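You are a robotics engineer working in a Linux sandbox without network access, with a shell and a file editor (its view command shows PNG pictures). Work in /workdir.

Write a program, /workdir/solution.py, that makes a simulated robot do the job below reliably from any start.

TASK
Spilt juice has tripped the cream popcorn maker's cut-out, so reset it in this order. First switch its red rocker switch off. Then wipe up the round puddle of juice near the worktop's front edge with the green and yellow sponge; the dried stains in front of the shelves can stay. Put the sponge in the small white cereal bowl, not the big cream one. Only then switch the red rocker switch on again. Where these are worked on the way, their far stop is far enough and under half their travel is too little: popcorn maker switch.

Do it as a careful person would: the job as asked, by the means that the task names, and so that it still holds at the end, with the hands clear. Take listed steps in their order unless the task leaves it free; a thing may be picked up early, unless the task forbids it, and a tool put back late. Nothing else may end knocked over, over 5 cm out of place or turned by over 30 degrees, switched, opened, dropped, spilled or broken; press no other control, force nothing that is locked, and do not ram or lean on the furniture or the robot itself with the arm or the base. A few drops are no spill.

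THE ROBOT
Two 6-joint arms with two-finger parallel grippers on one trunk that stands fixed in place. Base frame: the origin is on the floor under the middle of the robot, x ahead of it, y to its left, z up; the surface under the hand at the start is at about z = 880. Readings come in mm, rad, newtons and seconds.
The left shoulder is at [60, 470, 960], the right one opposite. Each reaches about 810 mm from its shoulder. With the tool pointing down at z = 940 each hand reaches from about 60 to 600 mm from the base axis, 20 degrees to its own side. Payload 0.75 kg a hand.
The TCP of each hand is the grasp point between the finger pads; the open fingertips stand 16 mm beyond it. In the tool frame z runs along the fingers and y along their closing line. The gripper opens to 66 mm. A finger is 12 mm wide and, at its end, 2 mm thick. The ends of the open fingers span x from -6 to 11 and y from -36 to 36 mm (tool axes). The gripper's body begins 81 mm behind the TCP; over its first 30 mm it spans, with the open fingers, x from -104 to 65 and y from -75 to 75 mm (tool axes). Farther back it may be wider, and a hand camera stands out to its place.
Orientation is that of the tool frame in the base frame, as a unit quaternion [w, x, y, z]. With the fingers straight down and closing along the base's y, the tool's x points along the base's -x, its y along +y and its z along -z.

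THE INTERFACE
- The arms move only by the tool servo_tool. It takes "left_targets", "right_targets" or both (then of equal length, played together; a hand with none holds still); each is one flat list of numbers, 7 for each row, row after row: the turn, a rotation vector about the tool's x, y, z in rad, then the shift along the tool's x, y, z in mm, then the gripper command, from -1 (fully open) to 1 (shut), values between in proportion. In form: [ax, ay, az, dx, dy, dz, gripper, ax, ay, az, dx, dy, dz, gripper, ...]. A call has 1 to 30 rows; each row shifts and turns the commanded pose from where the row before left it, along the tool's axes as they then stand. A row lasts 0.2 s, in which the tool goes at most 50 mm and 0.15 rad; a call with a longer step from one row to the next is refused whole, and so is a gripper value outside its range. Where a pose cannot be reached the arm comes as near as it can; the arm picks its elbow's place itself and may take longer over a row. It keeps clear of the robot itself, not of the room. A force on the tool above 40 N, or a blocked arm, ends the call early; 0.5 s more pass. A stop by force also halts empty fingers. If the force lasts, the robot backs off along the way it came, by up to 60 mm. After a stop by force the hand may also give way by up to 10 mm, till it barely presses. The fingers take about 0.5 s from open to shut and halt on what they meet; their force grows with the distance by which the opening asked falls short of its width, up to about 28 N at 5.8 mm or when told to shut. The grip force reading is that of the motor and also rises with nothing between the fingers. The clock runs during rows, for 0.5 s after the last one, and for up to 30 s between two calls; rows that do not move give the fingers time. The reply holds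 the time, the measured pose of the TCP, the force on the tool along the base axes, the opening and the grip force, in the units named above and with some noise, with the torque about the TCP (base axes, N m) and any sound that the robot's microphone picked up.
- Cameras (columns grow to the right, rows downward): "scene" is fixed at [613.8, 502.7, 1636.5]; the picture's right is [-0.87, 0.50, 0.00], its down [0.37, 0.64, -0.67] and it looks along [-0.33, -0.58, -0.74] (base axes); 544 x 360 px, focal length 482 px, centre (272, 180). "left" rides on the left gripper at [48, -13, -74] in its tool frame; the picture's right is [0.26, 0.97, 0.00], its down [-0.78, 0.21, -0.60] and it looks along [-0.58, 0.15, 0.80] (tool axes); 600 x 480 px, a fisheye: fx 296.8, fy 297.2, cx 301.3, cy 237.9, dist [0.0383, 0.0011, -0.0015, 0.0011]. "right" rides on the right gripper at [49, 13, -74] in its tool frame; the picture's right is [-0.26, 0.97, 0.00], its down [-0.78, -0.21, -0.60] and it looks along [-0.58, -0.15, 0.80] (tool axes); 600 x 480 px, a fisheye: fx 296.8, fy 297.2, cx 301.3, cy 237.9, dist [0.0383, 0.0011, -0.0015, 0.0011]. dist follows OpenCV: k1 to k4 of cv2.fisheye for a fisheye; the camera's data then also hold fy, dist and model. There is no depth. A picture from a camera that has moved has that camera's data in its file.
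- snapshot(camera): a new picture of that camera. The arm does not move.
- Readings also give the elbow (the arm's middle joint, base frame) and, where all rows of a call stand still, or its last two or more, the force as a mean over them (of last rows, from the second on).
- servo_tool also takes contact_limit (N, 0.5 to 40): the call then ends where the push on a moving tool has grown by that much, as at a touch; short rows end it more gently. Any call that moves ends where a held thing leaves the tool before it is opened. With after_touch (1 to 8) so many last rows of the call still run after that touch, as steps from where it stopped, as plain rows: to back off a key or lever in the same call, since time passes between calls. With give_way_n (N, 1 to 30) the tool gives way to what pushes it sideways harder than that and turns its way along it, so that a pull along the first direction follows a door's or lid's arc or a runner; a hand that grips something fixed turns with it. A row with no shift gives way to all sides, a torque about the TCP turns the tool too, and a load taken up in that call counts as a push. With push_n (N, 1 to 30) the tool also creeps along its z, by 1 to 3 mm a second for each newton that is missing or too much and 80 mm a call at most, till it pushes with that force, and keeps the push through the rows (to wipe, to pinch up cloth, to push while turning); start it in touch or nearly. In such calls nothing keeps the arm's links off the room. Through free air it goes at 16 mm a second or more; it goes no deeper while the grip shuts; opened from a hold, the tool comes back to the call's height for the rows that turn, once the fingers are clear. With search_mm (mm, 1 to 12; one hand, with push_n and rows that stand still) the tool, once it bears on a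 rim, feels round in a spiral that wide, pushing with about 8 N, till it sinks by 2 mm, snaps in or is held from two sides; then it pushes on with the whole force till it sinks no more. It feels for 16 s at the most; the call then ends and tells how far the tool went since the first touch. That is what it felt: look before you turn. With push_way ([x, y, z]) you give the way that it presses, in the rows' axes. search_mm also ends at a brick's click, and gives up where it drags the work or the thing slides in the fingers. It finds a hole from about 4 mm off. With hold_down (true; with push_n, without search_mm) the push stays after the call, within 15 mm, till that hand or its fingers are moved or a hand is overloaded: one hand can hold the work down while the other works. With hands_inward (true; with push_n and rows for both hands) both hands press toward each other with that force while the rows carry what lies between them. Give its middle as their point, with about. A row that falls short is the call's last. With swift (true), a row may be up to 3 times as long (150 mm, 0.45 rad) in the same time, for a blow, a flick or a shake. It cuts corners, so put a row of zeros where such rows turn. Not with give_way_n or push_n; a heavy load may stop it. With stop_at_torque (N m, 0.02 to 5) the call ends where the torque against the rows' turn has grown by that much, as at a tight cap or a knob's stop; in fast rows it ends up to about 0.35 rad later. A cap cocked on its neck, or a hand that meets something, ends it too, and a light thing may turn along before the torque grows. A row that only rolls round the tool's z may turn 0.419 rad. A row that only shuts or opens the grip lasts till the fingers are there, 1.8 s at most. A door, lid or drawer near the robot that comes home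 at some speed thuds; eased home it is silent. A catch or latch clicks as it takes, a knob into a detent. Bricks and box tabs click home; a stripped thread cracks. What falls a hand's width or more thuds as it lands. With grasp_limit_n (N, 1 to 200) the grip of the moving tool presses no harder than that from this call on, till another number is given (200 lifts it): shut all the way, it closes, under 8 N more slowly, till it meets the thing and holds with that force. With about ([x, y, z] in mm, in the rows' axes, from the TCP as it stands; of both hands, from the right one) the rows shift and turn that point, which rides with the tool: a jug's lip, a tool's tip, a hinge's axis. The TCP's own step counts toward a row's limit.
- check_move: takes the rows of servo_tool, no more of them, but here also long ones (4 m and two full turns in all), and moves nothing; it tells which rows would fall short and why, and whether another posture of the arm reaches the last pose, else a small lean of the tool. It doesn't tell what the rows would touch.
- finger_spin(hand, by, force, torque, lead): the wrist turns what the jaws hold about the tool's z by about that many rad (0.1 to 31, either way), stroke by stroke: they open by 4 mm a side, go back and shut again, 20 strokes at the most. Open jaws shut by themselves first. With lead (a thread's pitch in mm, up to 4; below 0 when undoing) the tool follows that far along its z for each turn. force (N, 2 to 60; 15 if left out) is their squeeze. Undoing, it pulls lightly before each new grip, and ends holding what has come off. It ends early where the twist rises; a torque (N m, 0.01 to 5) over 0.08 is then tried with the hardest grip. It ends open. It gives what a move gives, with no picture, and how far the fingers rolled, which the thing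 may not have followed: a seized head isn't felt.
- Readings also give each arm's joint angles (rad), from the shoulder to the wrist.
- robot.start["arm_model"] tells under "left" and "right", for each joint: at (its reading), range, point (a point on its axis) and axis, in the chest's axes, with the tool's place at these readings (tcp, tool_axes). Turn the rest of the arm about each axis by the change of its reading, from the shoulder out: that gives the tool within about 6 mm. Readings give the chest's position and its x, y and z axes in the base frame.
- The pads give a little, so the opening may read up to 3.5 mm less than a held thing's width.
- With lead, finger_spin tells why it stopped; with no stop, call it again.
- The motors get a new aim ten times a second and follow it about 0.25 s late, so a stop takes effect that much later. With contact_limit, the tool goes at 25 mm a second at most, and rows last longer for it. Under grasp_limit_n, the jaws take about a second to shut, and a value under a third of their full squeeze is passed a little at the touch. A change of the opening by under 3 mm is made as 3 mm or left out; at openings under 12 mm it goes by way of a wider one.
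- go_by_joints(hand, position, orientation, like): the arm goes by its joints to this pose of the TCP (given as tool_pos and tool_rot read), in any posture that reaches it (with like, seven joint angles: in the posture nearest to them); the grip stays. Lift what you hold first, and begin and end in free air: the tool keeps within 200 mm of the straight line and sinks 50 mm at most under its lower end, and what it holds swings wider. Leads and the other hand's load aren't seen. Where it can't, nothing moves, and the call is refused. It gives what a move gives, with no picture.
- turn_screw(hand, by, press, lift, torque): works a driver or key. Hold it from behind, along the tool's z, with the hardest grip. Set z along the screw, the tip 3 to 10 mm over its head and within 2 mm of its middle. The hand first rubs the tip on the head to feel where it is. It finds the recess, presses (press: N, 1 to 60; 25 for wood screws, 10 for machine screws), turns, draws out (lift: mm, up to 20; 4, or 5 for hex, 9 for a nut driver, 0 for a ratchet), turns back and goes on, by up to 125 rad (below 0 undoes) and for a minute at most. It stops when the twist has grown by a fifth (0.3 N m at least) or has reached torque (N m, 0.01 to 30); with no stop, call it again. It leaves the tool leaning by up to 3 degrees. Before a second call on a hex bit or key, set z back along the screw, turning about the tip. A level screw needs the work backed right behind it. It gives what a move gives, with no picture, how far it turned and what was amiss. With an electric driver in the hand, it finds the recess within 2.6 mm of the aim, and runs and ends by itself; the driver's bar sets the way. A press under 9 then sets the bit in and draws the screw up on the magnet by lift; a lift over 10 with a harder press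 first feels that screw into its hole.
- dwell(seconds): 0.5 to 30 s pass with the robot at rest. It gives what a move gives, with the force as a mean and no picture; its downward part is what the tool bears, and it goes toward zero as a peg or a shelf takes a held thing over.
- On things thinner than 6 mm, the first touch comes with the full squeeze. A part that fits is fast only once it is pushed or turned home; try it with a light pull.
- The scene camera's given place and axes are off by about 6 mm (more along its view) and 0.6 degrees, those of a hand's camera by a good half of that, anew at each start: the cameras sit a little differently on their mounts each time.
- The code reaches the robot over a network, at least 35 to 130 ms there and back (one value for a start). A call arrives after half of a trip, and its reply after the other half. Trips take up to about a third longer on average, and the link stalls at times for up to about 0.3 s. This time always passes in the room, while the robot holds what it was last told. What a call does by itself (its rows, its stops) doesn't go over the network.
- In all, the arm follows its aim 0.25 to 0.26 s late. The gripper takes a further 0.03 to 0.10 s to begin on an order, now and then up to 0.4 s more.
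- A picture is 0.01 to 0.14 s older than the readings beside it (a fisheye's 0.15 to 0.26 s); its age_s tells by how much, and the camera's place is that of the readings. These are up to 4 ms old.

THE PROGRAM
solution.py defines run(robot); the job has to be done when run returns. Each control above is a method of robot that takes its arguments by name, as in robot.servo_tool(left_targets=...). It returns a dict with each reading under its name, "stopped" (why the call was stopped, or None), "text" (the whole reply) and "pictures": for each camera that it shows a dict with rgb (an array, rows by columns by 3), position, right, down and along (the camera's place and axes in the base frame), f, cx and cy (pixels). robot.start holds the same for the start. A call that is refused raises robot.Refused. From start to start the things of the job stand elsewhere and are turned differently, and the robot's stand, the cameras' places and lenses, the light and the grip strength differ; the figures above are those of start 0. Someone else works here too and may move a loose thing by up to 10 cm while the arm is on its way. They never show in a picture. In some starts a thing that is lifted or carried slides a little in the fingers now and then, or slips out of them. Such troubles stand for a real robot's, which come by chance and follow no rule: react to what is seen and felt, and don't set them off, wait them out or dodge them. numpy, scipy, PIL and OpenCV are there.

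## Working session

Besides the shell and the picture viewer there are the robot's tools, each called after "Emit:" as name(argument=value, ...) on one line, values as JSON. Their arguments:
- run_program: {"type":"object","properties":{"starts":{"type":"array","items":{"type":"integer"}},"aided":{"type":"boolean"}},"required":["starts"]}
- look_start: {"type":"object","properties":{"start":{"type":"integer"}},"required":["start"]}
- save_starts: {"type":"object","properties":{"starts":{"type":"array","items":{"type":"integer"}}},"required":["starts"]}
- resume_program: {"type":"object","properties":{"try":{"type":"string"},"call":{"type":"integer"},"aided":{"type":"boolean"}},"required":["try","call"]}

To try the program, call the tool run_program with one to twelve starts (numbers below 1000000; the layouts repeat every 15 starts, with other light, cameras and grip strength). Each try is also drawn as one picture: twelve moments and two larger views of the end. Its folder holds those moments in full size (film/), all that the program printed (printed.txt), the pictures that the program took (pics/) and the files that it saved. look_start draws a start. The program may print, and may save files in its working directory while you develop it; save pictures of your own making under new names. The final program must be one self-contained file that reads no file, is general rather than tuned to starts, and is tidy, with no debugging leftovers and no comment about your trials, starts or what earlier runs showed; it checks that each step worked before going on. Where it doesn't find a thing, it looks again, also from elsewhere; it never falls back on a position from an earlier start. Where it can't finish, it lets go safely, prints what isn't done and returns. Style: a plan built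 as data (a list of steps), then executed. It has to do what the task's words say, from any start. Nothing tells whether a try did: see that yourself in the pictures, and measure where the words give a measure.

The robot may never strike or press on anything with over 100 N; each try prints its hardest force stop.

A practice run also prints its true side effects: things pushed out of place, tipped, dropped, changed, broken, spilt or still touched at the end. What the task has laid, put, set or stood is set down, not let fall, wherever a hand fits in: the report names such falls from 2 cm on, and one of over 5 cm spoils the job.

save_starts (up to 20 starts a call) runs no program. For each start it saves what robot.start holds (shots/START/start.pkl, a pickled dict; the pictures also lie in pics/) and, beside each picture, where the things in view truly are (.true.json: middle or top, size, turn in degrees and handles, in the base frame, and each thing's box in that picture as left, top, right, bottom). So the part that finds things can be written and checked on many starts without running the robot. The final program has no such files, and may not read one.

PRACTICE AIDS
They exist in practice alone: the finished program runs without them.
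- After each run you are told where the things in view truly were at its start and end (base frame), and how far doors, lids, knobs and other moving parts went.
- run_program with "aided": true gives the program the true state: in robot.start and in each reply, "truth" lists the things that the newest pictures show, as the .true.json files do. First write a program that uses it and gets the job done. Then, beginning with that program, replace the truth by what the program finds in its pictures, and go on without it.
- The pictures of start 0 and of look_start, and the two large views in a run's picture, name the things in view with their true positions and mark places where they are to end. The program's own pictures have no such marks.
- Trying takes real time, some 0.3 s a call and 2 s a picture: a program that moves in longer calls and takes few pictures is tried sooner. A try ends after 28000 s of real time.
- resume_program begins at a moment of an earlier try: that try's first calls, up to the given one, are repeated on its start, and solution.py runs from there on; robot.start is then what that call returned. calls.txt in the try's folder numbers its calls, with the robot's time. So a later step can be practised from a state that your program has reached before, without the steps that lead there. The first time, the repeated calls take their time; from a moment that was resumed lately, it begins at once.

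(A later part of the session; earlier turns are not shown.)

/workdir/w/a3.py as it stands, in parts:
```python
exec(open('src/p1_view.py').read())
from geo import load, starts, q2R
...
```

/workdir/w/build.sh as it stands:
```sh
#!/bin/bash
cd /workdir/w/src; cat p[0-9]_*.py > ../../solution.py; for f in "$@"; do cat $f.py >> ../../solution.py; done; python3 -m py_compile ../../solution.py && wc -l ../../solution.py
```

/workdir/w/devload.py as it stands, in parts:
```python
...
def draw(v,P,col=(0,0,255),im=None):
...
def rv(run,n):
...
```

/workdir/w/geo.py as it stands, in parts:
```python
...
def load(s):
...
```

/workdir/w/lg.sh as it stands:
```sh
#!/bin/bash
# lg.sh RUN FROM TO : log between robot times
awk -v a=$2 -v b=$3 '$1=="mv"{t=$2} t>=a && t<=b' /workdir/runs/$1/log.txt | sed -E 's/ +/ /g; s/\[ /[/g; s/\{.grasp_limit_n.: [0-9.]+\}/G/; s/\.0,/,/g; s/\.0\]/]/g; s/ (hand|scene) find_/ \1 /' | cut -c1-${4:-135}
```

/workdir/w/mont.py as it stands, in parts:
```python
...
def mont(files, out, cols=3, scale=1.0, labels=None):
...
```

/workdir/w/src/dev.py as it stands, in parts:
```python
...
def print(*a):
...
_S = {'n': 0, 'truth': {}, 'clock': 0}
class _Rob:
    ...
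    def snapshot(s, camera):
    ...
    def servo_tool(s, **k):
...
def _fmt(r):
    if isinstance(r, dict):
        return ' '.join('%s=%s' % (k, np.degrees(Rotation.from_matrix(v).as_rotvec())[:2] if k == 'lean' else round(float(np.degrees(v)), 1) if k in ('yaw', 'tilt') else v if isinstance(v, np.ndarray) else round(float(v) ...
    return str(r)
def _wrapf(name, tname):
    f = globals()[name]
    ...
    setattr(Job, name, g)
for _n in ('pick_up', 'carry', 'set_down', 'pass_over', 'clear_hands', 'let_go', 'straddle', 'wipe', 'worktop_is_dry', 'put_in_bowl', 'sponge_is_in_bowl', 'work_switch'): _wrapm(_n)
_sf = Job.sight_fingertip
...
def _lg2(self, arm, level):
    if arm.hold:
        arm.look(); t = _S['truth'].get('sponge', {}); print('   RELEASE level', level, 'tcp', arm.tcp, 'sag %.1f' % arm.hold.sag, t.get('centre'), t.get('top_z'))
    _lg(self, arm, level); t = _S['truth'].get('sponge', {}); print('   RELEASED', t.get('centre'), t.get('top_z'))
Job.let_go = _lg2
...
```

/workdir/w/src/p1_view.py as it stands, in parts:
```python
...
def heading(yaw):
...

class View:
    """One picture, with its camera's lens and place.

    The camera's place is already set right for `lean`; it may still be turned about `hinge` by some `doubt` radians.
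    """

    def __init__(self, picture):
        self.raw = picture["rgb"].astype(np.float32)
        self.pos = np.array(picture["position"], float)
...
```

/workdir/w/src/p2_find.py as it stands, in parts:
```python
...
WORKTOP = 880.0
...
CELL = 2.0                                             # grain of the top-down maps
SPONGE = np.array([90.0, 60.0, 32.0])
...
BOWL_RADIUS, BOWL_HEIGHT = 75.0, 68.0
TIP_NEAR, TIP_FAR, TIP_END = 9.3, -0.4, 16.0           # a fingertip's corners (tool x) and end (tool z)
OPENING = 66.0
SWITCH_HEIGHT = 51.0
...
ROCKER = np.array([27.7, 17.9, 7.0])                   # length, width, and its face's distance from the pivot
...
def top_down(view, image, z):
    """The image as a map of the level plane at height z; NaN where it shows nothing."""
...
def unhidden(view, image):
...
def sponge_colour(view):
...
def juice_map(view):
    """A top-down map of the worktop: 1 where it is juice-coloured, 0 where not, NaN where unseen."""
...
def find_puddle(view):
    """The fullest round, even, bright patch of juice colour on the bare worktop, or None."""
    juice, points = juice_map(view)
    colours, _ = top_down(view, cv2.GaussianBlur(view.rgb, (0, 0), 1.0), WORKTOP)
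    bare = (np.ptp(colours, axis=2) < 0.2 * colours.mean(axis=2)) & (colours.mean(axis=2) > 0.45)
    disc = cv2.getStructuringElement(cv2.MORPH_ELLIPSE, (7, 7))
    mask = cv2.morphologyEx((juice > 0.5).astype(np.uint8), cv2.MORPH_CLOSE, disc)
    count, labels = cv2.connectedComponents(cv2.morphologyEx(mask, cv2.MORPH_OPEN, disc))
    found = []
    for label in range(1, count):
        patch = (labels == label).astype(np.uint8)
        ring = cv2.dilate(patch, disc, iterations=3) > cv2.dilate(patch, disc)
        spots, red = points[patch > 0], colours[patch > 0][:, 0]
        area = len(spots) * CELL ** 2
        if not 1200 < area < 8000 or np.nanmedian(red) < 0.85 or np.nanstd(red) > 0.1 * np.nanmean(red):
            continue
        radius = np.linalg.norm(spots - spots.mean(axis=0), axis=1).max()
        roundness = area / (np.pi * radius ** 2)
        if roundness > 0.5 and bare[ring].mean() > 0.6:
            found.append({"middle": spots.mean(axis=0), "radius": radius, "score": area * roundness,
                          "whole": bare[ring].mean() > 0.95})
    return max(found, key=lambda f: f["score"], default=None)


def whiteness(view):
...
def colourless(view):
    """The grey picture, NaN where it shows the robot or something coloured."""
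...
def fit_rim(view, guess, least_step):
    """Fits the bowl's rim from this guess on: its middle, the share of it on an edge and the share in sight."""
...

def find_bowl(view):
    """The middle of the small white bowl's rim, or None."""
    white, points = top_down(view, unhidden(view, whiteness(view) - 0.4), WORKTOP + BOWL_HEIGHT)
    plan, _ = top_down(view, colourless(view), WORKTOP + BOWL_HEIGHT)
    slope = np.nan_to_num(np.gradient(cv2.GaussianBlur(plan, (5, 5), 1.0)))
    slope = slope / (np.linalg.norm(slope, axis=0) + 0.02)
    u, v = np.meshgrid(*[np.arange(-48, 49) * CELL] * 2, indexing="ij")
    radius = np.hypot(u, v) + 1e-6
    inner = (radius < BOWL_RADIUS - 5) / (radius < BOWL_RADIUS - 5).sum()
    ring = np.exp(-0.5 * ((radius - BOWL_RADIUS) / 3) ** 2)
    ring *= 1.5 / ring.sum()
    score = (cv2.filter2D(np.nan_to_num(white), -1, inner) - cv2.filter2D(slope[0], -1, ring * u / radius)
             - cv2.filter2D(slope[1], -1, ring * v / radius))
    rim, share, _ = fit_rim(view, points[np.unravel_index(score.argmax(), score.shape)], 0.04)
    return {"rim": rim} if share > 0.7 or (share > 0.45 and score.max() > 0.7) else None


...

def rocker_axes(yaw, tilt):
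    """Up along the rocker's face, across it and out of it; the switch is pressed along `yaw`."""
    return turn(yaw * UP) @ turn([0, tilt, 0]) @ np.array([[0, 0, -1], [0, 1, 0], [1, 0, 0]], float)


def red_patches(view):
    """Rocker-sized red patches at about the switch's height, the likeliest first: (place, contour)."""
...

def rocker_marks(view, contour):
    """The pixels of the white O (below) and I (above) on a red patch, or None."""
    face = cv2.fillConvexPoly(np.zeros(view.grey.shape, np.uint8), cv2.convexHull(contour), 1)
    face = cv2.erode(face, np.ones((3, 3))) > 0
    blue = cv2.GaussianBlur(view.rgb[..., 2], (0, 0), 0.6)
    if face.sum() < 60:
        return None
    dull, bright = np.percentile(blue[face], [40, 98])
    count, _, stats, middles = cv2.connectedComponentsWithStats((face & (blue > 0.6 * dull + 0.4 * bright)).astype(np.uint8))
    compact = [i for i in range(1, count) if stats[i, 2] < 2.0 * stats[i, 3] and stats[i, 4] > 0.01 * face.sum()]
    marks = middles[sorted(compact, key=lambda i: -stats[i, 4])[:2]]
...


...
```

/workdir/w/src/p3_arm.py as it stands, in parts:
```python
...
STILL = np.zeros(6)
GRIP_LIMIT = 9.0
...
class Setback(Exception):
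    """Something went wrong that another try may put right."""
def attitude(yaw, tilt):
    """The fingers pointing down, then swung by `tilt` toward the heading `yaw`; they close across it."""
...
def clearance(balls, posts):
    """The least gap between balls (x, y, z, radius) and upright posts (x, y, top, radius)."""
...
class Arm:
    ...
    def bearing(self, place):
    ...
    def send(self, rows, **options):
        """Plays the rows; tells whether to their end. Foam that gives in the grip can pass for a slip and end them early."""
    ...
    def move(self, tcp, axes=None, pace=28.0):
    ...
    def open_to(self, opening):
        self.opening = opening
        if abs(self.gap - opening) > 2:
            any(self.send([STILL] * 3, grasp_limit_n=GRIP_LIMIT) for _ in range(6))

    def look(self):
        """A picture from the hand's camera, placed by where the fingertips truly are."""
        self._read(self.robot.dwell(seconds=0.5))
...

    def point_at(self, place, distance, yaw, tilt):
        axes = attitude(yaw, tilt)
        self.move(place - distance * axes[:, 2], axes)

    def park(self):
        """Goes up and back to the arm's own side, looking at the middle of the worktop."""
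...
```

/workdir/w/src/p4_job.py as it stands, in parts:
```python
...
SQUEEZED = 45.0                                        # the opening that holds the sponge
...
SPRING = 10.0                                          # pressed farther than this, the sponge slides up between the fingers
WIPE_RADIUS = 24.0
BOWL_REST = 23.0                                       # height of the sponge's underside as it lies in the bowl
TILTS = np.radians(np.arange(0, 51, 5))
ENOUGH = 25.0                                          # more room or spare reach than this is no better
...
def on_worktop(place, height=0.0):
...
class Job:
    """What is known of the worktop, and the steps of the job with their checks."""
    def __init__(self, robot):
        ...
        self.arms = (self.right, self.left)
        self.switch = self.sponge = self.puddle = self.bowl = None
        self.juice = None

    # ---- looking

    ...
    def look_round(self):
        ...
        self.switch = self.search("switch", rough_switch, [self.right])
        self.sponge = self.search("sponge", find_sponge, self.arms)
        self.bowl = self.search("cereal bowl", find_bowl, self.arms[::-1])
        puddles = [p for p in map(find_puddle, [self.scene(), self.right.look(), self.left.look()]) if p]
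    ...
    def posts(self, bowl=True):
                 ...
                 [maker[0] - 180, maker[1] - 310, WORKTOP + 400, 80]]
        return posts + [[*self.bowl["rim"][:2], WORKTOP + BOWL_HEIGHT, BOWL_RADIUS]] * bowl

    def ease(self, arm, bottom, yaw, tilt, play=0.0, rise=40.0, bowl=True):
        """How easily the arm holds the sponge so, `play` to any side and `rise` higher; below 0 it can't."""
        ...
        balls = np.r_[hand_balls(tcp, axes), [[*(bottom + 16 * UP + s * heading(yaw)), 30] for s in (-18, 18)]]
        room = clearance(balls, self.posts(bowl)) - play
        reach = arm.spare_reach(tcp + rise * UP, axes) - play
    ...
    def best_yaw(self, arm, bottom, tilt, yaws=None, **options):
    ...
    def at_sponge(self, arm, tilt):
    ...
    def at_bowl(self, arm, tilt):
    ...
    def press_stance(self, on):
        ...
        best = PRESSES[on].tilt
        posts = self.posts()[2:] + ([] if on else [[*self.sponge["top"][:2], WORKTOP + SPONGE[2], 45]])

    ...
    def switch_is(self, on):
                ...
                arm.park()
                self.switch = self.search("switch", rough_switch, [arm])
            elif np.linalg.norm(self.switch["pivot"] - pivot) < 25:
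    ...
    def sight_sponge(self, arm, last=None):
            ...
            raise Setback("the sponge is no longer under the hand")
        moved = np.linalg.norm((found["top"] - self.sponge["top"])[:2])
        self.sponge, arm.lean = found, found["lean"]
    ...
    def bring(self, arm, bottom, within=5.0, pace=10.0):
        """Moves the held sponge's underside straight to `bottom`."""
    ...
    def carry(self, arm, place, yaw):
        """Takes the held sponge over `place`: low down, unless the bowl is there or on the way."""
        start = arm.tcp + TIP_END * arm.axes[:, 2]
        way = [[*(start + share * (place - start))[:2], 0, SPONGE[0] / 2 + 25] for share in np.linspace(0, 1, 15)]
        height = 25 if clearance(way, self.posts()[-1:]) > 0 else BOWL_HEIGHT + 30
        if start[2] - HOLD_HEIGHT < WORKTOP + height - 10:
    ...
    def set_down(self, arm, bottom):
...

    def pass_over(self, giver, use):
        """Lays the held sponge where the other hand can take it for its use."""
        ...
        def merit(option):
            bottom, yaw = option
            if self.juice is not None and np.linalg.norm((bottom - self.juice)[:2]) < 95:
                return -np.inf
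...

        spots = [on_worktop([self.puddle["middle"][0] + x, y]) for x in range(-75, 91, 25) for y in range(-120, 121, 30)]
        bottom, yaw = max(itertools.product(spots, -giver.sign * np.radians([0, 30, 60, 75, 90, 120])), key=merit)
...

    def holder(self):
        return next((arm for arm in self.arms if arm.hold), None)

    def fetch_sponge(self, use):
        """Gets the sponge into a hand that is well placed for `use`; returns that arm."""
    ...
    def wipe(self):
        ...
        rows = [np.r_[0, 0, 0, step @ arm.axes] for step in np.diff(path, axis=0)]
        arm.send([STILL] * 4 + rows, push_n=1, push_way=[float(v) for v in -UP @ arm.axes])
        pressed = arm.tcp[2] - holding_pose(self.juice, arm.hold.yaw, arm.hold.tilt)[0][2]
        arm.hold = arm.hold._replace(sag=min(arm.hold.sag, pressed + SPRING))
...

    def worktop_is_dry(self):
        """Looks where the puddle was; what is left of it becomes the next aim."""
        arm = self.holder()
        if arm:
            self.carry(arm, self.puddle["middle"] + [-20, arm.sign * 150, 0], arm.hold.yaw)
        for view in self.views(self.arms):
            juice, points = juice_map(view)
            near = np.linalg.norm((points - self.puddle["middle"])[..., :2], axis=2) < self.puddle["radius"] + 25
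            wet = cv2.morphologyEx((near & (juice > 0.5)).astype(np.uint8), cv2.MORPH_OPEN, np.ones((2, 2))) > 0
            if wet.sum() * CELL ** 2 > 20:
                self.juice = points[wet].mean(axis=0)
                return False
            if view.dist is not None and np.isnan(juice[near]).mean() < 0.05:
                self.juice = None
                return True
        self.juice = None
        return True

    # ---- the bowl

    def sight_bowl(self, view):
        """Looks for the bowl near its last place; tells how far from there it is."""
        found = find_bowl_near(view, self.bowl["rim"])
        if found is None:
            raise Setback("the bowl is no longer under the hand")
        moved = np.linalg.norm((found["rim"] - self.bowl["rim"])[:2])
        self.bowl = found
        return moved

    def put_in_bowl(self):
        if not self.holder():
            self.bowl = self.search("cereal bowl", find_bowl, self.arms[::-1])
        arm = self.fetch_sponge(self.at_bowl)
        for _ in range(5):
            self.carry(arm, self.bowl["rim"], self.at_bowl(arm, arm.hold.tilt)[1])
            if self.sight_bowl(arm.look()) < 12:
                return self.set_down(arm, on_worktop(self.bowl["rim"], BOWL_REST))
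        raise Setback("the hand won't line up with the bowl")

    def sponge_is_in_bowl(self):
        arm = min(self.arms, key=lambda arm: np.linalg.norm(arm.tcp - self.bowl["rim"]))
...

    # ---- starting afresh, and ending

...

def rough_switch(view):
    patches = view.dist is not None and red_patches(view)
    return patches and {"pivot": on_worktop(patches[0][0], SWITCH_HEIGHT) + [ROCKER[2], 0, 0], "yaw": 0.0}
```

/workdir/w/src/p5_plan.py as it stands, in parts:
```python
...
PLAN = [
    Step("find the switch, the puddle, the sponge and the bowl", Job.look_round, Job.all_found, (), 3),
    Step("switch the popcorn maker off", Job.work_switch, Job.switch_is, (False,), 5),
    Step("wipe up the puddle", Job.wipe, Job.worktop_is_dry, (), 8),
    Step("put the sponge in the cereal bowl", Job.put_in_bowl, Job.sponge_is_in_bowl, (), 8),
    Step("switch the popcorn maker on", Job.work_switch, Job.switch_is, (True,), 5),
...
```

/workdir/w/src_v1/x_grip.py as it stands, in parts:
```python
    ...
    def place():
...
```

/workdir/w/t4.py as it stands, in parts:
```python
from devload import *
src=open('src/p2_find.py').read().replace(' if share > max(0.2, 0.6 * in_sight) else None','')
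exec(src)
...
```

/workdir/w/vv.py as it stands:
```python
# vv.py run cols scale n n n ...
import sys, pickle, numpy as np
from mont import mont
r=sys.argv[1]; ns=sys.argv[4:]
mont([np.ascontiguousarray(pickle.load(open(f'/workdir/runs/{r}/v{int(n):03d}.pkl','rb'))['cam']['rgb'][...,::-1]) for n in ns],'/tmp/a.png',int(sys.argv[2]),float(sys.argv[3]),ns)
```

View /workdir/runs/023_start24/film.png

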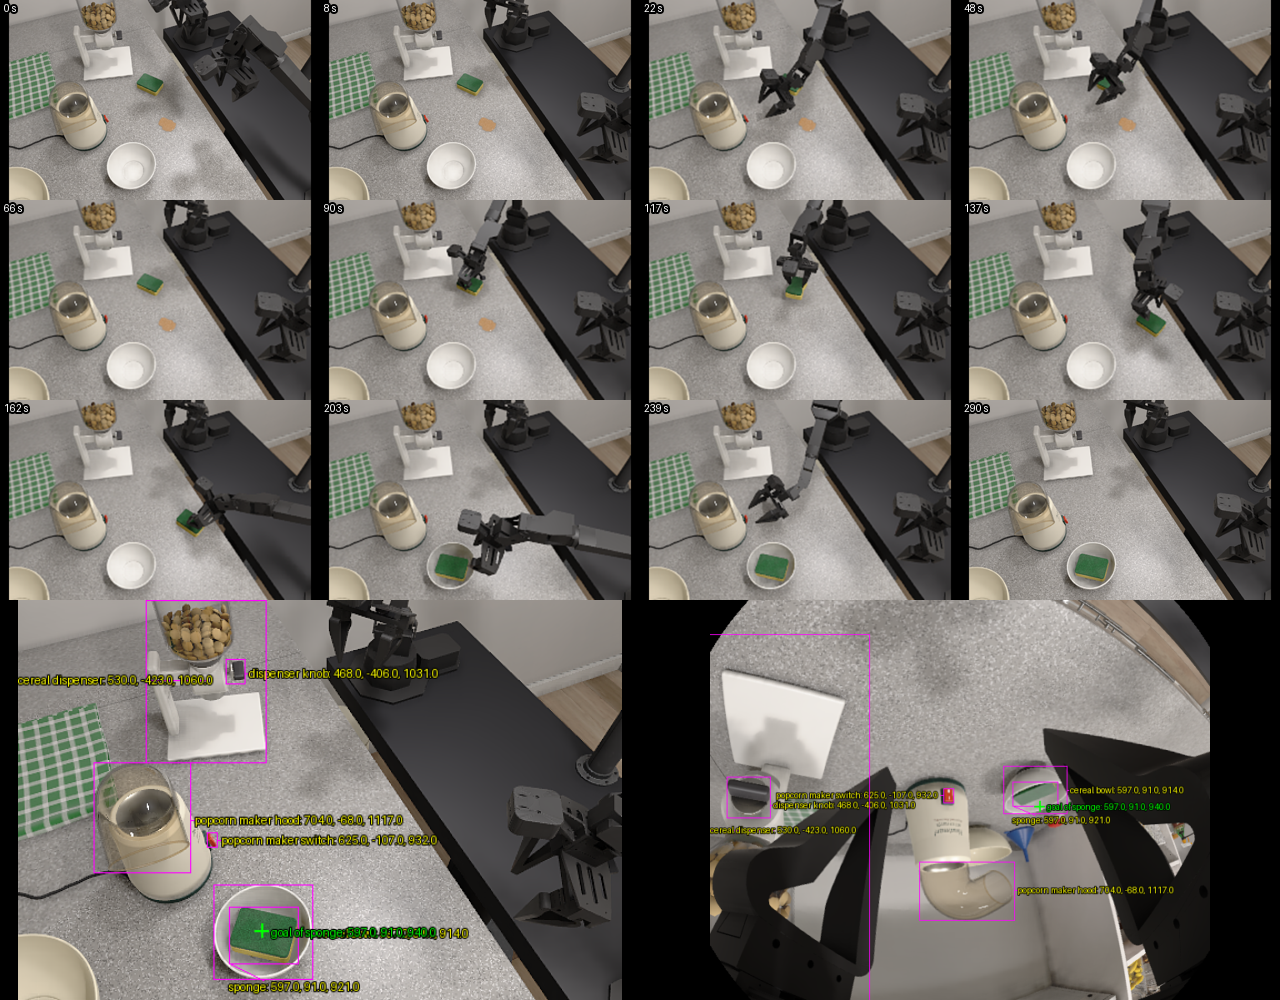

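```bash
cd /workdir/runs; for d in 023_start*; do echo "== $d"; grep -E "push_n|RELEASE|> (pick_up|pass_over|let_go)|: done" $d/log.txt | head -16 | sed -E 's/ +/ /g; s/\.0,/,/g; s/\.0\]/]/g; s/ F \[.*\] gap/ g/; s/\{.*//; s/^ mv [0-9]+ [rl] [0-9]+ \[ ?\S+ \S+ (\S+) ?\]/z\1/; s/RELEASE level/R/; s/tcp \[ ?\S+ \S+ (\S+) ?\]/z\1/; s/ > let_go.*//; s/.*: done//; s/RELEASED/->/' | tr '\n' ' ' | tr -s ' '; echo; done
```

```text
== 023_start14
 > pick_up 58s right 0 z908.1 g 45.4 4.8 z907.5 g 45.4 4.9 > pass_over 110s right at_bowl R 880.0 z924.4 sag 0.7 [302, -7, 907] 924.0 -> [301, -4, 896] 912.0 > pick_up 137s left 5 R 903.0 z950.5 sag 2.6 [466, 127, 928] 947.0 -> [467, 125, 921] 939.0 
== 023_start16
 > pick_up 64s right 15 z910.7 g 44.7 5.0 z909.7 g 44.9 5.4 > pass_over 119s right at_bowl R 880.0 z926. sag 5.1 [351, 28, 904] 925.0 -> [352, 30, 896] 912.0 > pick_up 146s left 5 R 903.0 z952.9 sag 4.1 [383, 197, 928] 948.0 -> [382, 196, 921] 938.0 
== 023_start17
 > pick_up 80s left 15 z902.8 g 46.5 4.8 z901.6 g 46.5 5.2 R 903.0 z944.1 sag -3.0 [538, 231, 927] 946.0 -> [538, 231, 921] 938.0 
== 023_start18
 > pick_up 44s right 5 z909.8 g 45.5 4.6 z909.5 g 45.5 5.1 > pass_over 96s right at_bowl R 880.0 z923.4 sag 1.0 [297, -4, 904] 920.0 -> [271, 2, 896] 912.0 > pick_up 121s left 0 R 903.0 z950.7 sag 4.2 [451, 145, 927] 946.0 -> [453, 142, 921] 939.0 
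== 023_start19
 > pick_up 46s right 20 z905. g 46.4 4.6 z904.7 g 46.4 4.6 > pass_over 102s right at_bowl R 880.0 z923.7 sag 0.1 [347, 37, 905] 924.0 -> [341, 43, 896] 912.0 > pick_up 142s left 15 R 903.0 z949.8 sag 4.3 [541, 152, 924] 943.0 -> [543, 150, 921] 938.0 
== 023_start20
 > pick_up 60s right 0 z912.2 g 46.2 4.1 > pass_over 109s right at_bowl R 880.0 z926.8 sag 2.0 [294, -32, 907] 926.0 -> [294, -31, 896] 912.0 > pick_up 135s left 10 R 903.0 z952.8 sag 5.1 [472, 110, 927] 947.0 -> [471, 110, 921] 942.0 
== 023_start21
 > pick_up 59s right 15 z911.8 g 46.2 4.8 z911.5 g 46.2 4.6 R 880.0 z927.4 sag 6.9 [504, -209, 904] 925.0 -> [501, -208, 896] 912.0 > pick_up 149s right 15 R 880.0 z930.7 sag 7.6 [501, -201, 902] 921.0 -> [502, -203, 896] 912.0 > pick_up 221s right 15 R 880.0 z927.6 sag 6.6 [501, -196, 900] 919.0 
== 023_start22
 > pick_up 57s right 25 z905. g 46.2 4.9 z904.2 g 46.2 5.0 > pass_over 112s right at_bowl R 880.0 z923.7 sag -0.2 [344, -54, 911] 930.0 -> [343, -57, 896] 912.0 > pick_up 137s left 30 R 903.0 z954.1 sag 9.1 [600, 131, 923] 942.0 -> [599, 130, 921] 940.0 
== 023_start23
 > pick_up 60s right 25 z907.8 g 46.0 4.6 z907.7 g 46.0 4.7 > pass_over 111s right at_bowl R 880.0 z926.2 sag 2.4 [341, -88, 909] 931.0 -> [340, -93, 896] 912.0 > pick_up 136s left 35 R 903.0 z953.2 sag 6.1 [639, 166, 928] 947.0 -> [637, 166, 921] 940.0 
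== 023_start24
 > pick_up 66s right 15 z906.9 g 46.4 4.6 z906.6 g 46.4 4.8 > pass_over 119s right at_bowl R 880.0 z927.4 sag 2.0 [340, 11, 909] 929.0 -> [341, 9, 896] 912.0 > pick_up 146s left 35 R 903.0 z952. sag 8.7 [599, 90, 924] 943.0 -> [597, 91, 921] 937.0 
```

```bash
cd /workdir/w; python3 - <<'EOF'
p='src/p2_find.py'; s=open(p).read()
a=s.index('def find_bowl(view)'); b=s.index('def rocker_axes')
s=s[:a]+'''def distances(points, place):
    return np.linalg.norm(points[..., :2] - place[:2], axis=-1)


def find_bowl(view, posts):
    """The middle of the small white bowl's rim, clear of these posts (x, y, top, radius); or None."""
    white, points = top_down(view, unhidden(view, whiteness(view) - 0.4), WORKTOP + BOWL_HEIGHT)
    plan, _ = top_down(view, colourless(view), WORKTOP + BOWL_HEIGHT)
    slope = np.nan_to_num(np.gradient(cv2.GaussianBlur(plan, (5, 5), 1.0)))
    slope = slope / (np.linalg.norm(slope, axis=0) + 0.02)
    u, v = np.meshgrid(*[np.arange(-48, 49) * CELL] * 2, indexing="ij")
    radius = np.hypot(u, v) + 1e-6
    inner, ring = 1.0 * (radius < BOWL_RADIUS - 5), np.exp(-0.5 * ((radius - BOWL_RADIUS) / 3) ** 2)
    edge = -sum(cv2.filter2D(part, -1, ring * way / radius) for part, way in zip(slope, (u, v))) * 1.5 / ring.sum()
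    score = edge + cv2.filter2D(np.nan_to_num(white), -1, inner / inner.sum())
    for post in posts:
        score[distances(points, post) < post[3] + BOWL_RADIUS / 2] = -np.inf
    for _ in range(3):
        at = np.unravel_index(score.argmax(), score.shape)
        rim, share, _ = fit_rim(view, points[at], 0.04)
        if share > 0.7 and share + edge[at] > 1.27:
            return rim
        score[distances(points, points[at]) < BOWL_RADIUS] = -np.inf
    return None


def find_bowl_near(view, place):
    """From close above, past the fingers and the sponge: the middle of the bright ring that is its rim, or None."""
    plan, points = top_down(view, cv2.blur(colourless(view), (3, 3)), WORKTOP + BOWL_HEIGHT)
    total, seen = (cv2.GaussianBlur(layer, (0, 0), 3) for layer in (np.nan_to_num(plan), 1.0 * np.isfinite(plan)))
    ridge = np.nan_to_num(np.clip(plan - total / (seen + 1e-6), -0.15, 0.15))
    radius = np.hypot(*np.meshgrid(*[np.arange(-48, 49) * CELL] * 2))
    rings = [np.exp(-0.5 * ((radius - BOWL_RADIUS - more) / 1.5) ** 2) for more in (-8, -5, -2, 1, 4)]
    score = np.max([cv2.filter2D(ridge, -1, ring / ring.sum()) for ring in rings], axis=0)
    score[distances(points, place) > 135] = -np.inf
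    rim, share, in_sight = fit_rim(view, points[np.unravel_index(score.argmax(), score.shape)], 0.1)
    return rim if share > max(0.2, 0.6 * in_sight) else None


'''+s[b:]
open(p,'w').write(s)
EOF
cat > t5.py <<'EOF'
from devload import *
import sys, os
from multiprocessing import Pool
def posts(sw):
    m=np.array(sw)+[73,0,0]
    return np.array([[m[0],m[1],1180,75],[m[0],m[1]+70,1180,50],[m[0]-180,m[1]-310,1280,80]])
def one(a):
    r,n=a
    v,d=rv(r,n); T=rv(r,7)[1]['truth']; t=T.get('cereal bowl',{}).get('centre')
    f=find_bowl(v,posts(T['popcorn maker switch']['pivot']))
    return r,n,d['side'],None if f is None else np.linalg.norm(f[:2]-t[:2]), d.get('p',[0,0,0])[2]
jobs=[]
for r in sorted(glob.glob('/workdir/runs/02[13]_start*')):
    for f in sorted(glob.glob(r+'/v*.pkl'))[:60]:
        d=pickle.load(open(f,'rb'))
        if d['side']=='scene' or d['p'][2]>1090: jobs.append((os.path.basename(r),int(f[-7:-4])))
R=Pool(8).map(one,jobs)
for side in ('scene','left','right'):
    e=[x for x in R if x[2]==side]; f=np.array([x[3] for x in e if x[3] is not None])
    print(side,len(e),'found',len(f),'err pct',np.percentile(f,[50,90,100]) if len(f) else '', 'bad',[(x[0],x[1],round(x[3])) for x in e if x[3] and x[3]>30])
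    if side!='right': print('  missed',sorted(set(x[0] for x in e if x[3] is None)))
EOF
nproc; time OMP_NUM_THREADS=1 python3 t5.py; ./lg.sh 023_start18 96 125 150 | head -30
```

```text
2
 mv 100 r 15 [298.1 2.6 938.6] F [0.7 1.5 4.8] gap 45.1 3.9 
 > set_down 100s right [296. 0. 880.]
 mv 102 r 6 [296. 2.1 935.7] F [1. 1.2 4.7] gap 45.1 4.4 
 mv 104 r 7 [295.5 3.3 923.7] F [-1.5 -1.2 4.4] gap 45.1 4.5 
 RELEASE level 880.0 tcp [295.4 3.3 923.4] sag 1.0 [297, -4, 904] 920.0
 > let_go 104s right 880.0
 mv 106 r 3 [295.3 3.4 922.9] F [-0.2 0.5 3.9] gap 65.9 0.0 G 
 mv 108 r 9 [294.1 3.8 948.7] F [-4.7 -9. 0.5] gap 65.9 0.0 
 mv 112 r 8 [295.5 2.1 965.4] F [-8.8 -18.7 -4.6] gap 65.9 0.1 
 RELEASED [271, 2, 896] 912.0
 mv 115 r 8 [295.2 2.3 1031.2] F [-9.7 -17.6 -6.7] gap 65.9 0.0 
 mv 119 r 15 [289.4 -241.2 1122.6] F [-2.4 -0.5 1.4] gap 65.9 0.2 
 v027 scene sponge top=[268.9 -6.5 909.4] yaw=83.7 green_up=1.0 lean=[-0.1 -0. ] share=1.0 | true [271, 2, 896] 912.0
 mv 121 r 6 [290.2 -240.8 1118.7] F [-2.7 -3. -1.3] gap 65.9 0.1 
 > pick_up 121s left 0
 mv 125 l 16 [272.9 13.2 1001.4] F [1.2 -1.3 4.7] gap 65.9 0.1 
 v028 hand sponge top=[270. -2.4 921.3] yaw=87.0 green_up=1.0 lean=[1.9 -0.6] share=1.0 | true [271, 2, 896] 912.0Traceback (most recent call last):
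  File "/workdir/w/t5.py", line 15, in <module>
    d=pickle.load(open(f,'rb'))
EOFError: Ran out of input

real	0m0.387s
user	0m0.327s
sys	0m0.040s
```

```bash
cd /workdir/w; find ../runs -name 'v*.pkl' -size 0 -delete; sed -i 's/Pool(8)/Pool(2)/' t5.py; time OMP_NUM_THREADS=1 python3 t5.py; python3 vv.py 023_start18 3 0.7 24 25 26; du -sh ../runs; df -h /workdir | tail -1
```

```text
3.8G	../runs
/dev/vda        252G  5.4G   76G   7% /Traceback (most recent call last):
  File "/workdir/w/t5.py", line 15, in <module>
    d=pickle.load(open(f,'rb'))
EOFError: Ran out of input

real	0m0.416s
user	0m0.370s
sys	0m0.033s
```

View /tmp/a.png

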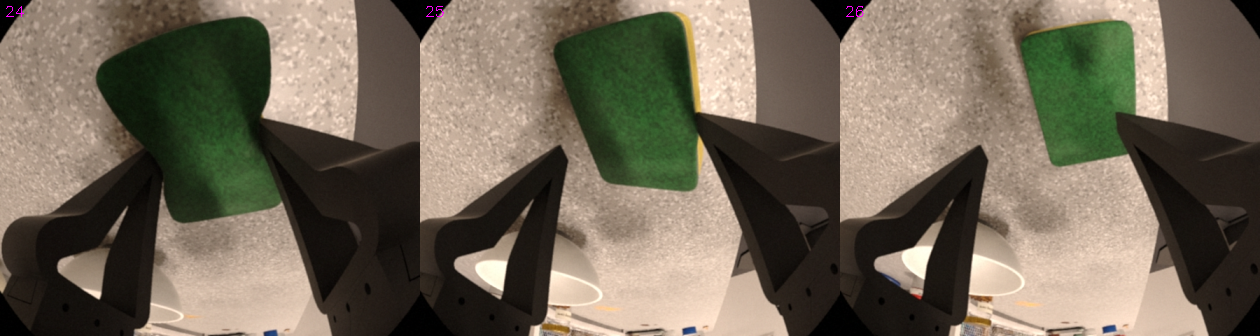

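```bash
cd /workdir/w; python3 - <<'EOF'
import glob,pickle,os
for f in glob.glob('/workdir/runs/021_start*/v*.pkl'):
    try: pickle.load(open(f,'rb'))
    except Exception: os.remove(f)
EOF
time OMP_NUM_THREADS=1 python3 t5.py
```

```text
scene 150 found 140 err pct [ 7.6 14.3 17.5] bad []
  missed ['023_start21']
left 40 found 40 err pct [ 9.9 12.4 23. ] bad []
  missed []
right 56 found 4 err pct [11.8 15.1 15.7] bad []
real	0m49.361s
user	1m26.765s
sys	0m6.493s
```

```bash
cd /workdir/w; cat > t6.py <<'EOF'
from devload import *
import re,os,sys
ims=[];lab=[]
for r in sorted(glob.glob('/workdir/runs/%s_start*'%sys.argv[1])):
    L=open(r+'/log.txt').read(); r=os.path.basename(r)
    pud=[(np.array(m[0].split(),float),float(m[1]),m[2]) for m in re.findall(r'find_puddle middle=\[(.*?)\] radius=(\S+) score=\S+ whole=(\S+)',L)]
    mid,rad,_=max(pud,key=lambda p:p[2])
    n=int(re.findall(r'v(\d\d\d)',L[:L.index('> worktop_is_dry')])[-1])
    out=r+' pud '+' '.join('%s r%.0f w%s'%(p[0][:2].round(),p[1],p[2][0]) for p in pud)
    for k in (1,2,3):
        v,d=rv(r,n+k); j,p=juice_map(v); near=distances(p,mid)<rad+25
        sp,_=top_down(v,sponge_colour(v),WORKTOP)
        out+=' | %s nan %.2f sp %.2f'%(d['side'][0],np.isnan(j[near]).mean(),(sp[near]>0.5).mean())
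        if v.dist is not None and np.isnan(j[near]).mean()<0.05:
            ims.append(draw(v,mid+(rad+25)*np.array([heading(a) for a in np.linspace(0,6.3,40)]))); lab.append(r[9:]+d['side'][0]); break
    print(out)
mont(ims,'/tmp/a.png',4,0.55,lab)
EOF
python3 t6.py 023
```

```text
Traceback (most recent call last):
  File "/workdir/w/t6.py", line 8, in <module>
    n=int(re.findall(r'v(\d\d\d)',L[:L.index('> worktop_is_dry')])[-1])
                                     ~~~~~~~^^^^^^^^^^^^^^^^^^^^
ValueError: substring not found
```

View /tmp/a.png

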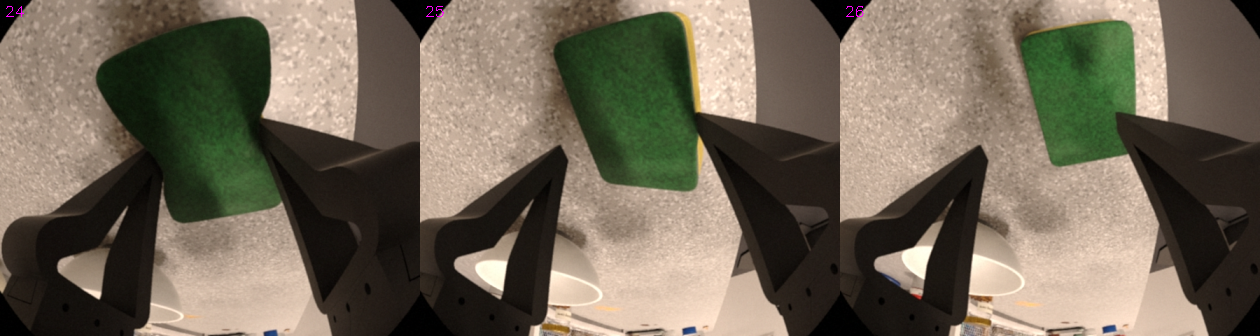

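```bash
cd /workdir/w; sed -i "s/L.index('> worktop_is_dry')/L.index('push_n')/" t6.py; python3 t6.py 023
```

```text
023_start14 pud [378. -78.] r32 w1 [379. -75.] r34 w1 [358. -39.] r30 w1 | s nan 0.44 sp 0.00 | r nan 0.87 sp 0.02 | l nan 0.00 sp 0.00
023_start16 pud [426. -45.] r34 w1 [436. -24.] r35 w1 [428. -14.] r36 w0 | s nan 0.00 sp 0.00 | r nan 0.84 sp 0.17 | l nan 0.37 sp 0.00
023_start17 pud [352.  73.] r35 w1 [384.  74.] r35 w1 [352.  73.] r34 w1 | s nan 0.41 sp 0.00 | r nan 0.00 sp 0.00
023_start18 pud [371. -40.] r33 w1 [367. -23.] r34 w1 [388. -47.] r38 w1 | s nan 0.02 sp 0.00 | r nan 0.75 sp 0.11 | l nan 0.03 sp 0.00
023_start19 pud [423. -23.] r34 w1 [399. -43.] r34 w1 [422. -24.] r34 w0 | s nan 0.00 sp 0.00 | r nan 0.90 sp 0.10 | l nan 0.32 sp 0.00
023_start20 pud [368. -93.] r34 w1 [377. -82.] r34 w1 [372. -83.] r27 w0 | s nan 0.00 sp 0.00 | r nan 0.76 sp 0.02 | l nan 0.45 sp 0.00
023_start21 pud [439. -60.] r35 w1 | s nan 0.11 sp 0.00 | r nan 0.83 sp 0.19 | l nan 0.76 sp 0.00
023_start22 pud [418.   2.] r36 w1 [417. -13.] r31 w1 [426.   2.] r39 w0 | s nan 0.00 sp 0.00 | r nan 0.83 sp 0.15 | l nan 0.22 sp 0.00
023_start23 pud [415.  15.] r34 w1 [412.   4.] r33 w0 [420.  10.] r36 w0 | s nan 0.00 sp 0.00 | r nan 0.81 sp 0.24 | l nan 0.08 sp 0.00
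023_start24 pud [419. -32.] r33 w1 [408. -57.] r32 w1 [416. -71.] r41 w0 | s nan 0.00 sp 0.00 | r nan 0.82 sp 0.16 | l nan 0.24 sp 0.00
```

View /tmp/a.png

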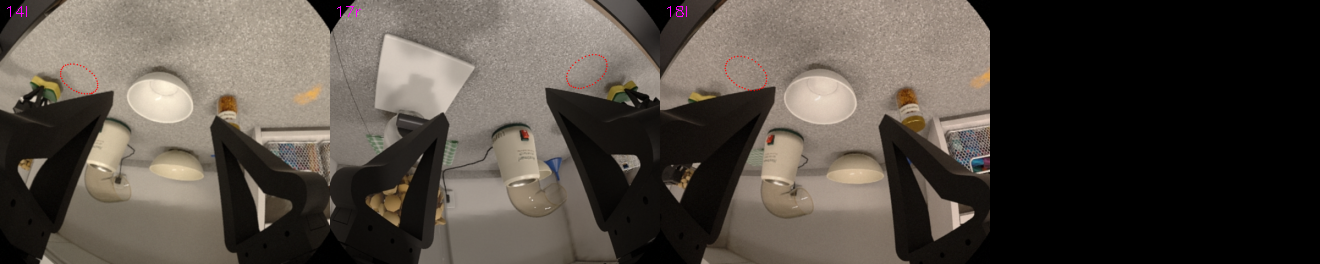

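```bash
cd /workdir/w; rm -rf src_v2; cp -r src src_v2; python3 - <<'EOF'
p='src/p4_job.py'; s=open(p).read()
def rep(a,b,n=1):
    global s
    assert s.count(a)==n,(a,s.count(a))
    s=s.replace(a,b)
def between(a,b,new):
    global s
    i=s.index(a); j=s.index(b,i); s=s[:i]+new+s[j:]
between('        self.juice = None\n\n    # ---- looking','    def ease(','''        self.juice, self.wipes = None, 0               # where to wipe next; how often it was wiped

    def other(self, arm):
        return self.left if arm is self.right else self.right

    def holder(self):
        return next((arm for arm in self.arms if arm.hold), None)

    def nearest_first(self, place):
        return sorted(self.arms, key=lambda arm: distances(arm.shoulder, place))

    # ---- looking

    def scene(self):
        return View(self.robot.snapshot(camera="scene")["pictures"]["scene"])

    def glances(self, arms):
        """Pictures from the fixed camera and from these hands, as they stand."""
        yield self.scene()
        for arm in arms:
            yield arm.look()

    def views(self, arms):
        """Glances and then, if more are asked for, pictures from other places."""
        yield from self.glances(arms)
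        for (x, y), arm in itertools.product([(380, 40), (520, 140), (330, 230)], arms):
            if not self.holder():
                place = on_worktop([x, arm.sign * y])
                yield arm.inspect(place, 270, 0.6 * arm.bearing(place), np.radians(25 + (x - 380) / 10))

    def close_views(self, place):
        """Pictures of this place from close by, taken by the free hands."""
        for swing, arm in itertools.product(np.radians([0, 25]), self.nearest_first(place)):
            if not arm.hold:
                yield arm.inspect(place, 170, arm.bearing(place) + arm.sign * swing, np.radians(30))

    def search(self, name, finder, views):
        for view in views:
            found = finder(view)
            if found is not None:
                return found
        raise Setback(f"the {name} is not to be seen")

    def locate_switch(self):
        self.switch = self.search("switch", rough_switch, self.views([self.right]))

    def locate_sponge(self):
        self.sponge = self.search("sponge", find_sponge, self.views(self.arms))

    def locate_bowl(self):
        self.bowl = self.search("cereal bowl", lambda view: find_bowl(view, self.fixtures()), self.views(self.arms[::-1]))

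    def track_bowl(self):
        """Takes the bowl's new place if the fixed camera shows that someone has moved it."""
        rim = find_bowl(self.scene(), self.fixtures())
        if rim is not None and distances(rim, self.bowl) > 30:
            self.bowl = rim

    def look_round(self):
        for arm in self.arms:
            arm.park()
            arm.look()
        self.locate_switch()
        self.locate_sponge()
        self.locate_bowl()
        rough = self.search("puddle", find_puddle, self.views(self.arms))
        self.puddle = self.search("puddle", find_puddle, self.close_views(rough["middle"]))
        self.juice = self.puddle["middle"]

    def all_found(self):
        return all(arm.mount_error is not None for arm in self.arms)

    # ---- room for the hand

    def fixtures(self):
        """The popcorn maker, its hood and the cereal dispenser beside it, as upright posts (x, y, top, radius)."""
        x, y, _ = self.switch["pivot"] + 73 * heading(self.switch["yaw"])
        return np.array([[x, y, WORKTOP + 300, 75], [x, y + 70, WORKTOP + 300, 50], [x - 180, y - 310, WORKTOP + 400, 80]])

    def bowl_post(self):
        return np.array([[*self.bowl[:2], WORKTOP + BOWL_HEIGHT, BOWL_RADIUS]])

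''')
rep('''        room = clearance(balls, self.posts(bowl)) - play''','''        room = clearance(balls, np.r_[self.fixtures(), self.bowl_post()] if bowl else self.fixtures()) - play''')
rep('''        posts = self.posts()[2:] + ([] if on else [[*self.sponge["top"][:2], WORKTOP + SPONGE[2], 45]])''',
'''        sponge = [[*self.sponge["top"][:2], WORKTOP + SPONGE[2], 45]]
        posts = [self.fixtures()[-1], *self.bowl_post(), *([] if on else sponge)]''')
rep('''                self.switch = self.search("switch", rough_switch, [arm])''','''                self.locate_switch()''')
rep('''        height = 25 if clearance(way, self.posts()[-1:]) > 0 else BOWL_HEIGHT + 30''','''        height = 25 if clearance(way, self.bowl_post()) > 0 else BOWL_HEIGHT + 30''')
rep('''        start = arm.tcp + TIP_END * arm.axes[:, 2]
''','''        self.track_bowl()
        start = arm.tcp + TIP_END * arm.axes[:, 2]
''')
rep('''    def holder(self):
        return next((arm for arm in self.arms if arm.hold), None)

    def fetch_sponge''','''    def fetch_sponge''')
rep('''            self.sponge = self.search("sponge", find_sponge, self.arms)
''','''            self.locate_sponge()
''')
rep('range(-75, 91, 25)','range(-50, 101, 25)')
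rep('np.linalg.norm((bottom - self.juice)[:2]) < 95','distances(bottom, self.juice) < 95')
rep('moved = np.linalg.norm((found["top"] - self.sponge["top"])[:2])','moved = distances(found["top"], self.sponge["top"])')
rep('''push_n=1, push_way''','''push_n=min(1 + self.wipes, 4), push_way''')
rep('''        pressed = arm.tcp[2]''','''        self.wipes += 1
        pressed = arm.tcp[2]''')
between('    def worktop_is_dry','    # ---- starting afresh','''    def worktop_is_dry(self):
        """Moves the sponge aside and has the other hand look where the puddle was; what is left becomes the next aim."""
        arm, middle = self.holder(), self.puddle["middle"]
        self.carry(arm, middle + [-20, arm.sign * 150, 0], arm.hold.yaw)
        for view in itertools.chain(self.close_views(middle), self.glances([])):
            juice, points = juice_map(view)
            near = distances(points, middle) < self.puddle["radius"] + 25
            wet = cv2.morphologyEx((near & (juice > 0.5)).astype(np.uint8), cv2.MORPH_OPEN, np.ones((2, 2))) > 0
            if wet.sum() * CELL ** 2 > DROP * self.wipes:
                self.juice = points[wet].mean(axis=0)
                return False
            if np.isnan(juice[near]).mean() < 0.1:
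                self.juice = None
                return True
        return False

    # ---- the bowl

    def sight_bowl(self, arm):
        """Looks for the bowl under the hand, else from farther back; tells how far it is from where it was taken to be."""
        before, rim = self.bowl, find_bowl_near(arm.look(), self.bowl)
        if rim is None:
            self.carry(arm, before - 150 * heading(arm.bearing(before)), arm.hold.yaw)
            self.locate_bowl()
            return np.inf
        self.bowl = rim
        return distances(rim, before)

    def put_in_bowl(self):
        if not self.holder():
            self.locate_bowl()
            if self.sponge_is_in_bowl():
                return
        for _ in range(6):
            arm = self.fetch_sponge(self.at_bowl)
            self.carry(arm, self.bowl, self.at_bowl(arm, arm.hold.tilt)[1])
            if self.sight_bowl(arm) < 12:
                return self.set_down(arm, on_worktop(self.bowl, BOWL_REST))
        raise Setback("the hand won't line up with the bowl")

    def sponge_is_in_bowl(self):
        for view in self.close_views(self.bowl):
            rim = find_bowl_near(view, self.bowl)
            if rim is not None:
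                self.bowl = rim
                colour, points = top_down(view, unhidden(view, sponge_colour(view)), WORKTOP + BOWL_REST + SPONGE[2])
                return np.nansum(colour[distances(points, rim) < BOWL_RADIUS]) * CELL ** 2 > 0.7 * SPONGE[0] * SPONGE[1]
        raise Setback("the bowl is no longer where it was")

''')
s=s.replace('self.bowl["rim"]','self.bowl')
rep('''WIPE_RADIUS = 24.0
''','''WIPE_RADIUS = 24.0
DROP = 20.0                                            # the area of a drop of juice
''')
between('def rough_switch','\0' if False else 'def rough_switch','')
i=s.index('\n\ndef rough_switch'); s=s[:i]
open(p,'w').write(s)

p='src/p2_find.py'; s=open(p).read()
rep('''def rocker_marks(''','''def rough_switch(view):
    """From afar, by a hand's camera: about where the rocker is, or None."""
    patches = [] if view.dist is None else red_patches(view)
    if not patches:
        return None
    x, y, _ = patches[0][0]
    return {"pivot": np.array([x + ROCKER[2], y, WORKTOP + SWITCH_HEIGHT]), "yaw": 0.0}


def rocker_marks(''')
rep('''def distances(points, place):
    return np.linalg.norm(points[..., :2] - place[:2], axis=-1)


''','')
rep('''            found.append({"middle": spots.mean(axis=0), "radius": radius, "score": area * roundness,
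                          "whole": bare[ring].mean() > 0.95})
    return max(found, key=lambda f: f["score"], default=None)''','''            found.append({"middle": spots.mean(axis=0), "radius": radius, "score": area * roundness})
    return max(found, key=lambda f: f["score"], default=None)''')
open(p,'w').write(s)
p='src/p1_view.py'; s=open(p).read()
rep('''class View:''','''def distances(points, place):
    """Distances as seen from above."""
    return np.linalg.norm(points[..., :2] - place[:2], axis=-1)


class View:''')
open(p,'w').write(s)
p='src/p3_arm.py'; s=open(p).read()
between('    def point_at','    def park','''    def inspect(self, place, distance, yaw, tilt):
        """Points the fingers at a place from this distance, takes a picture and parks."""
        axes = attitude(yaw, tilt)
        self.move(place - distance * axes[:, 2], axes)
        view = self.look()
        self.park()
        return view

''')
rep('''        if abs(self.gap - opening) > 2:
            any(self.send([STILL] * 3, grasp_limit_n=GRIP_LIMIT) for _ in range(6))
''','''        if abs(self.gap - opening) > 2:
            for _ in range(6):
                if self.send([STILL] * 3, grasp_limit_n=GRIP_LIMIT):
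                    return
''')
open(p,'w').write(s)
EOF
sed -n '/def sponge_is_in_bowl/,$p' src/p4_job.py; grep -n "close_views" src/p4_job.py
```

```text
    def sponge_is_in_bowl(self):
        for view in self.close_views(self.bowl):
            rim = find_bowl_near(view, self.bowl)
            if rim is not None:
                self.bowl = rim
                colour, points = top_down(view, unhidden(view, sponge_colour(view)), WORKTOP + BOWL_REST + SPONGE[2])
                return np.nansum(colour[distances(points, rim) < BOWL_RADIUS]) * CELL ** 2 > 0.7 * SPONGE[0] * SPONGE[1]
        raise Setback("the bowl is no longer where it was")

    # ---- starting afresh, and ending

    def clear_hands(self):
        """Puts the sponge, if it is held, back where it was taken, and parks both hands open."""
        arm = self.holder()
        if arm:
            self.carry(arm, self.sponge["top"], self.at_sponge(arm, arm.hold.tilt)[1])
            self.set_down(arm, on_worktop(self.sponge["top"]))
        for arm in self.arms:
            arm.open_to(OPENING)
            arm.park()
72:    def close_views(self, place):
108:        self.puddle = self.search("puddle", find_puddle, self.close_views(rough["middle"]))
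411:        for view in itertools.chain(self.close_views(middle), self.glances([])):
448:        for view in self.close_views(self.bowl):
```

```bash
cd /workdir/w; python3 - <<'EOF'
p='src/p4_job.py'; s=open(p).read()
def rep(a,b,n=1):
    global s
    assert s.count(a)==n,(a,s.count(a))
    s=s.replace(a,b)
def between(a,b,new):
    global s
    i=s.index(a); j=s.index(b,i); s=s[:i]+new+s[j:]
between('    def pass_over','    def fetch_sponge','''    def lay_down(self, arm, taking=lambda bottom, yaw: ENOUGH):
        """Lays the held sponge on a free, dry spot, well back from the front edge and easy for `taking`."""
        def merit(option):
            if self.juice is not None and distances(option[0], self.juice) < 95:
                return -np.inf
            eases = self.ease(arm, *option, arm.hold.tilt), taking(*option)
            return min(eases) + 0.2 * sum(eases)

        self.track_bowl()
        spots = [on_worktop([self.puddle["middle"][0] + x, y]) for x in range(-50, 101, 25) for y in range(-150, 151, 30)]
        bottom, yaw = max(itertools.product(spots, -arm.sign * np.radians([0, 30, 60, 75, 90, 120])), key=merit)
        self.carry(arm, bottom, yaw)
        self.set_down(arm, bottom)
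        arm.park()

    def pass_over(self, giver, use):
        """Lays the held sponge where the other hand can take it for its use."""
        taker = self.other(giver)
        uses = sorted(((use(taker, tilt)[0], tilt) for tilt in TILTS), reverse=True)[:3]
        self.lay_down(giver, lambda bottom, yaw: max(
            min(self.best_yaw(taker, bottom, tilt, [yaw, yaw + np.pi], rise=60)[0], ease) for ease, tilt in uses))

''')
rep('''        """Puts the sponge, if it is held, back where it was taken, and parks both hands open."""
        arm = self.holder()
        if arm:
            self.carry(arm, self.sponge["top"], self.at_sponge(arm, arm.hold.tilt)[1])
            self.set_down(arm, on_worktop(self.sponge["top"]))
''','''        """Lays the sponge down, if it is held, and parks both hands open."""
        if self.holder():
            self.lay_down(self.holder())
''')
open(p,'w').write(s)
p='src/dev.py'; s=open(p).read()
rep("    return str(r)\n","    return str(r)\n")
rep("'pass_over', 'clear_hands'","'pass_over', 'lay_down', 'clear_hands'")
open(p,'w').write(s)
EOF
cat > src/x_fault.py <<'EOF'

# EXPERIMENT faults
_F = {'slips': 0, 'sponge': 0, 'bowl': 0}
def _shift(job, place, r):
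    for _ in range(50):
        q = place + _F['rng'].uniform(60, 100) * heading(_F['rng'].uniform(0, 6.3))
        if clearance([[q[0], q[1], 0, r]], job.fixtures()) > 10 and q[0] > job.switch['pivot'][0] - 380 + r: return q
    return place
_ls = Job.locate_sponge
def _ls2(self):
    _ls(self); _F['sponge'] += 1
    if _F['sponge'] == 2:
        q = _shift(self, self.sponge['top'], 50); print('REP sponge belief off by', q - self.sponge['top']); self.sponge['top'] = q; self.sponge['yaw'] += _F['rng'].uniform(-0.5, 0.5)
Job.locate_sponge = _ls2
_ca = Job.carry
def _ca2(self, arm, place, yaw):
    if place is not self.bowl: return _ca(self, arm, place, yaw)
    rng = _F['rng']; _F['bowl'] += 1
    if _F['bowl'] == 1:
        q = _shift(self, self.bowl, 75); print('REP bowl belief off by', q - self.bowl)
        old = self.bowl; self.bowl = q; self.track_bowl = lambda: None
        _ca(self, arm, q, yaw); del self.track_bowl
        return
    if _F['slips'] < 4:
        _F['slips'] += 1
        d = rng.uniform(45, 135) if _F['slips'] < 4 else rng.uniform(0, 45)
        start = arm.tcp + TIP_END * arm.axes[:, 2]
        self.bring(arm, on_worktop(start, 98), within=10, pace=15)
        arm.hold = arm.hold._replace(yaw=yaw)
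        self.bring(arm, on_worktop(place - d * heading(arm.bearing(place) + rng.uniform(-1, 1)), 98), within=8, pace=20)
        for g in (-1, 1 - 2 * SQUEEZED / OPENING): self.robot.servo_tool(**{arm.side + '_targets': [0, 0, 0, 0, 0, 0, g] * 5})
        self.scene(); arm.look(); t = _S['truth']['sponge']; b = _S['truth']['cereal bowl']
        print('REP slip %.0fs v%03d at %.0f' % (_S['clock'], _S['n'], d), 'from bowl %.0f' % distances(np.array(t['centre']), np.array(b['centre'])), t['centre'], t['top_z'], 'bowl', b['centre'])
    _ca(self, arm, place, yaw)
Job.carry = _ca2
_run0 = _run
def _run(robot):
    _F['rng'] = np.random.default_rng(int(abs(robot.start['right_tool_pos'][1]) * 10) + int(robot.start['pictures']['scene']['rgb'].sum() % 1000))
    del PLAN[4], PLAN[1]
    _run0(robot)
EOF
./build.sh dev x_fault
```

```text
1267 ../../solution.py
```

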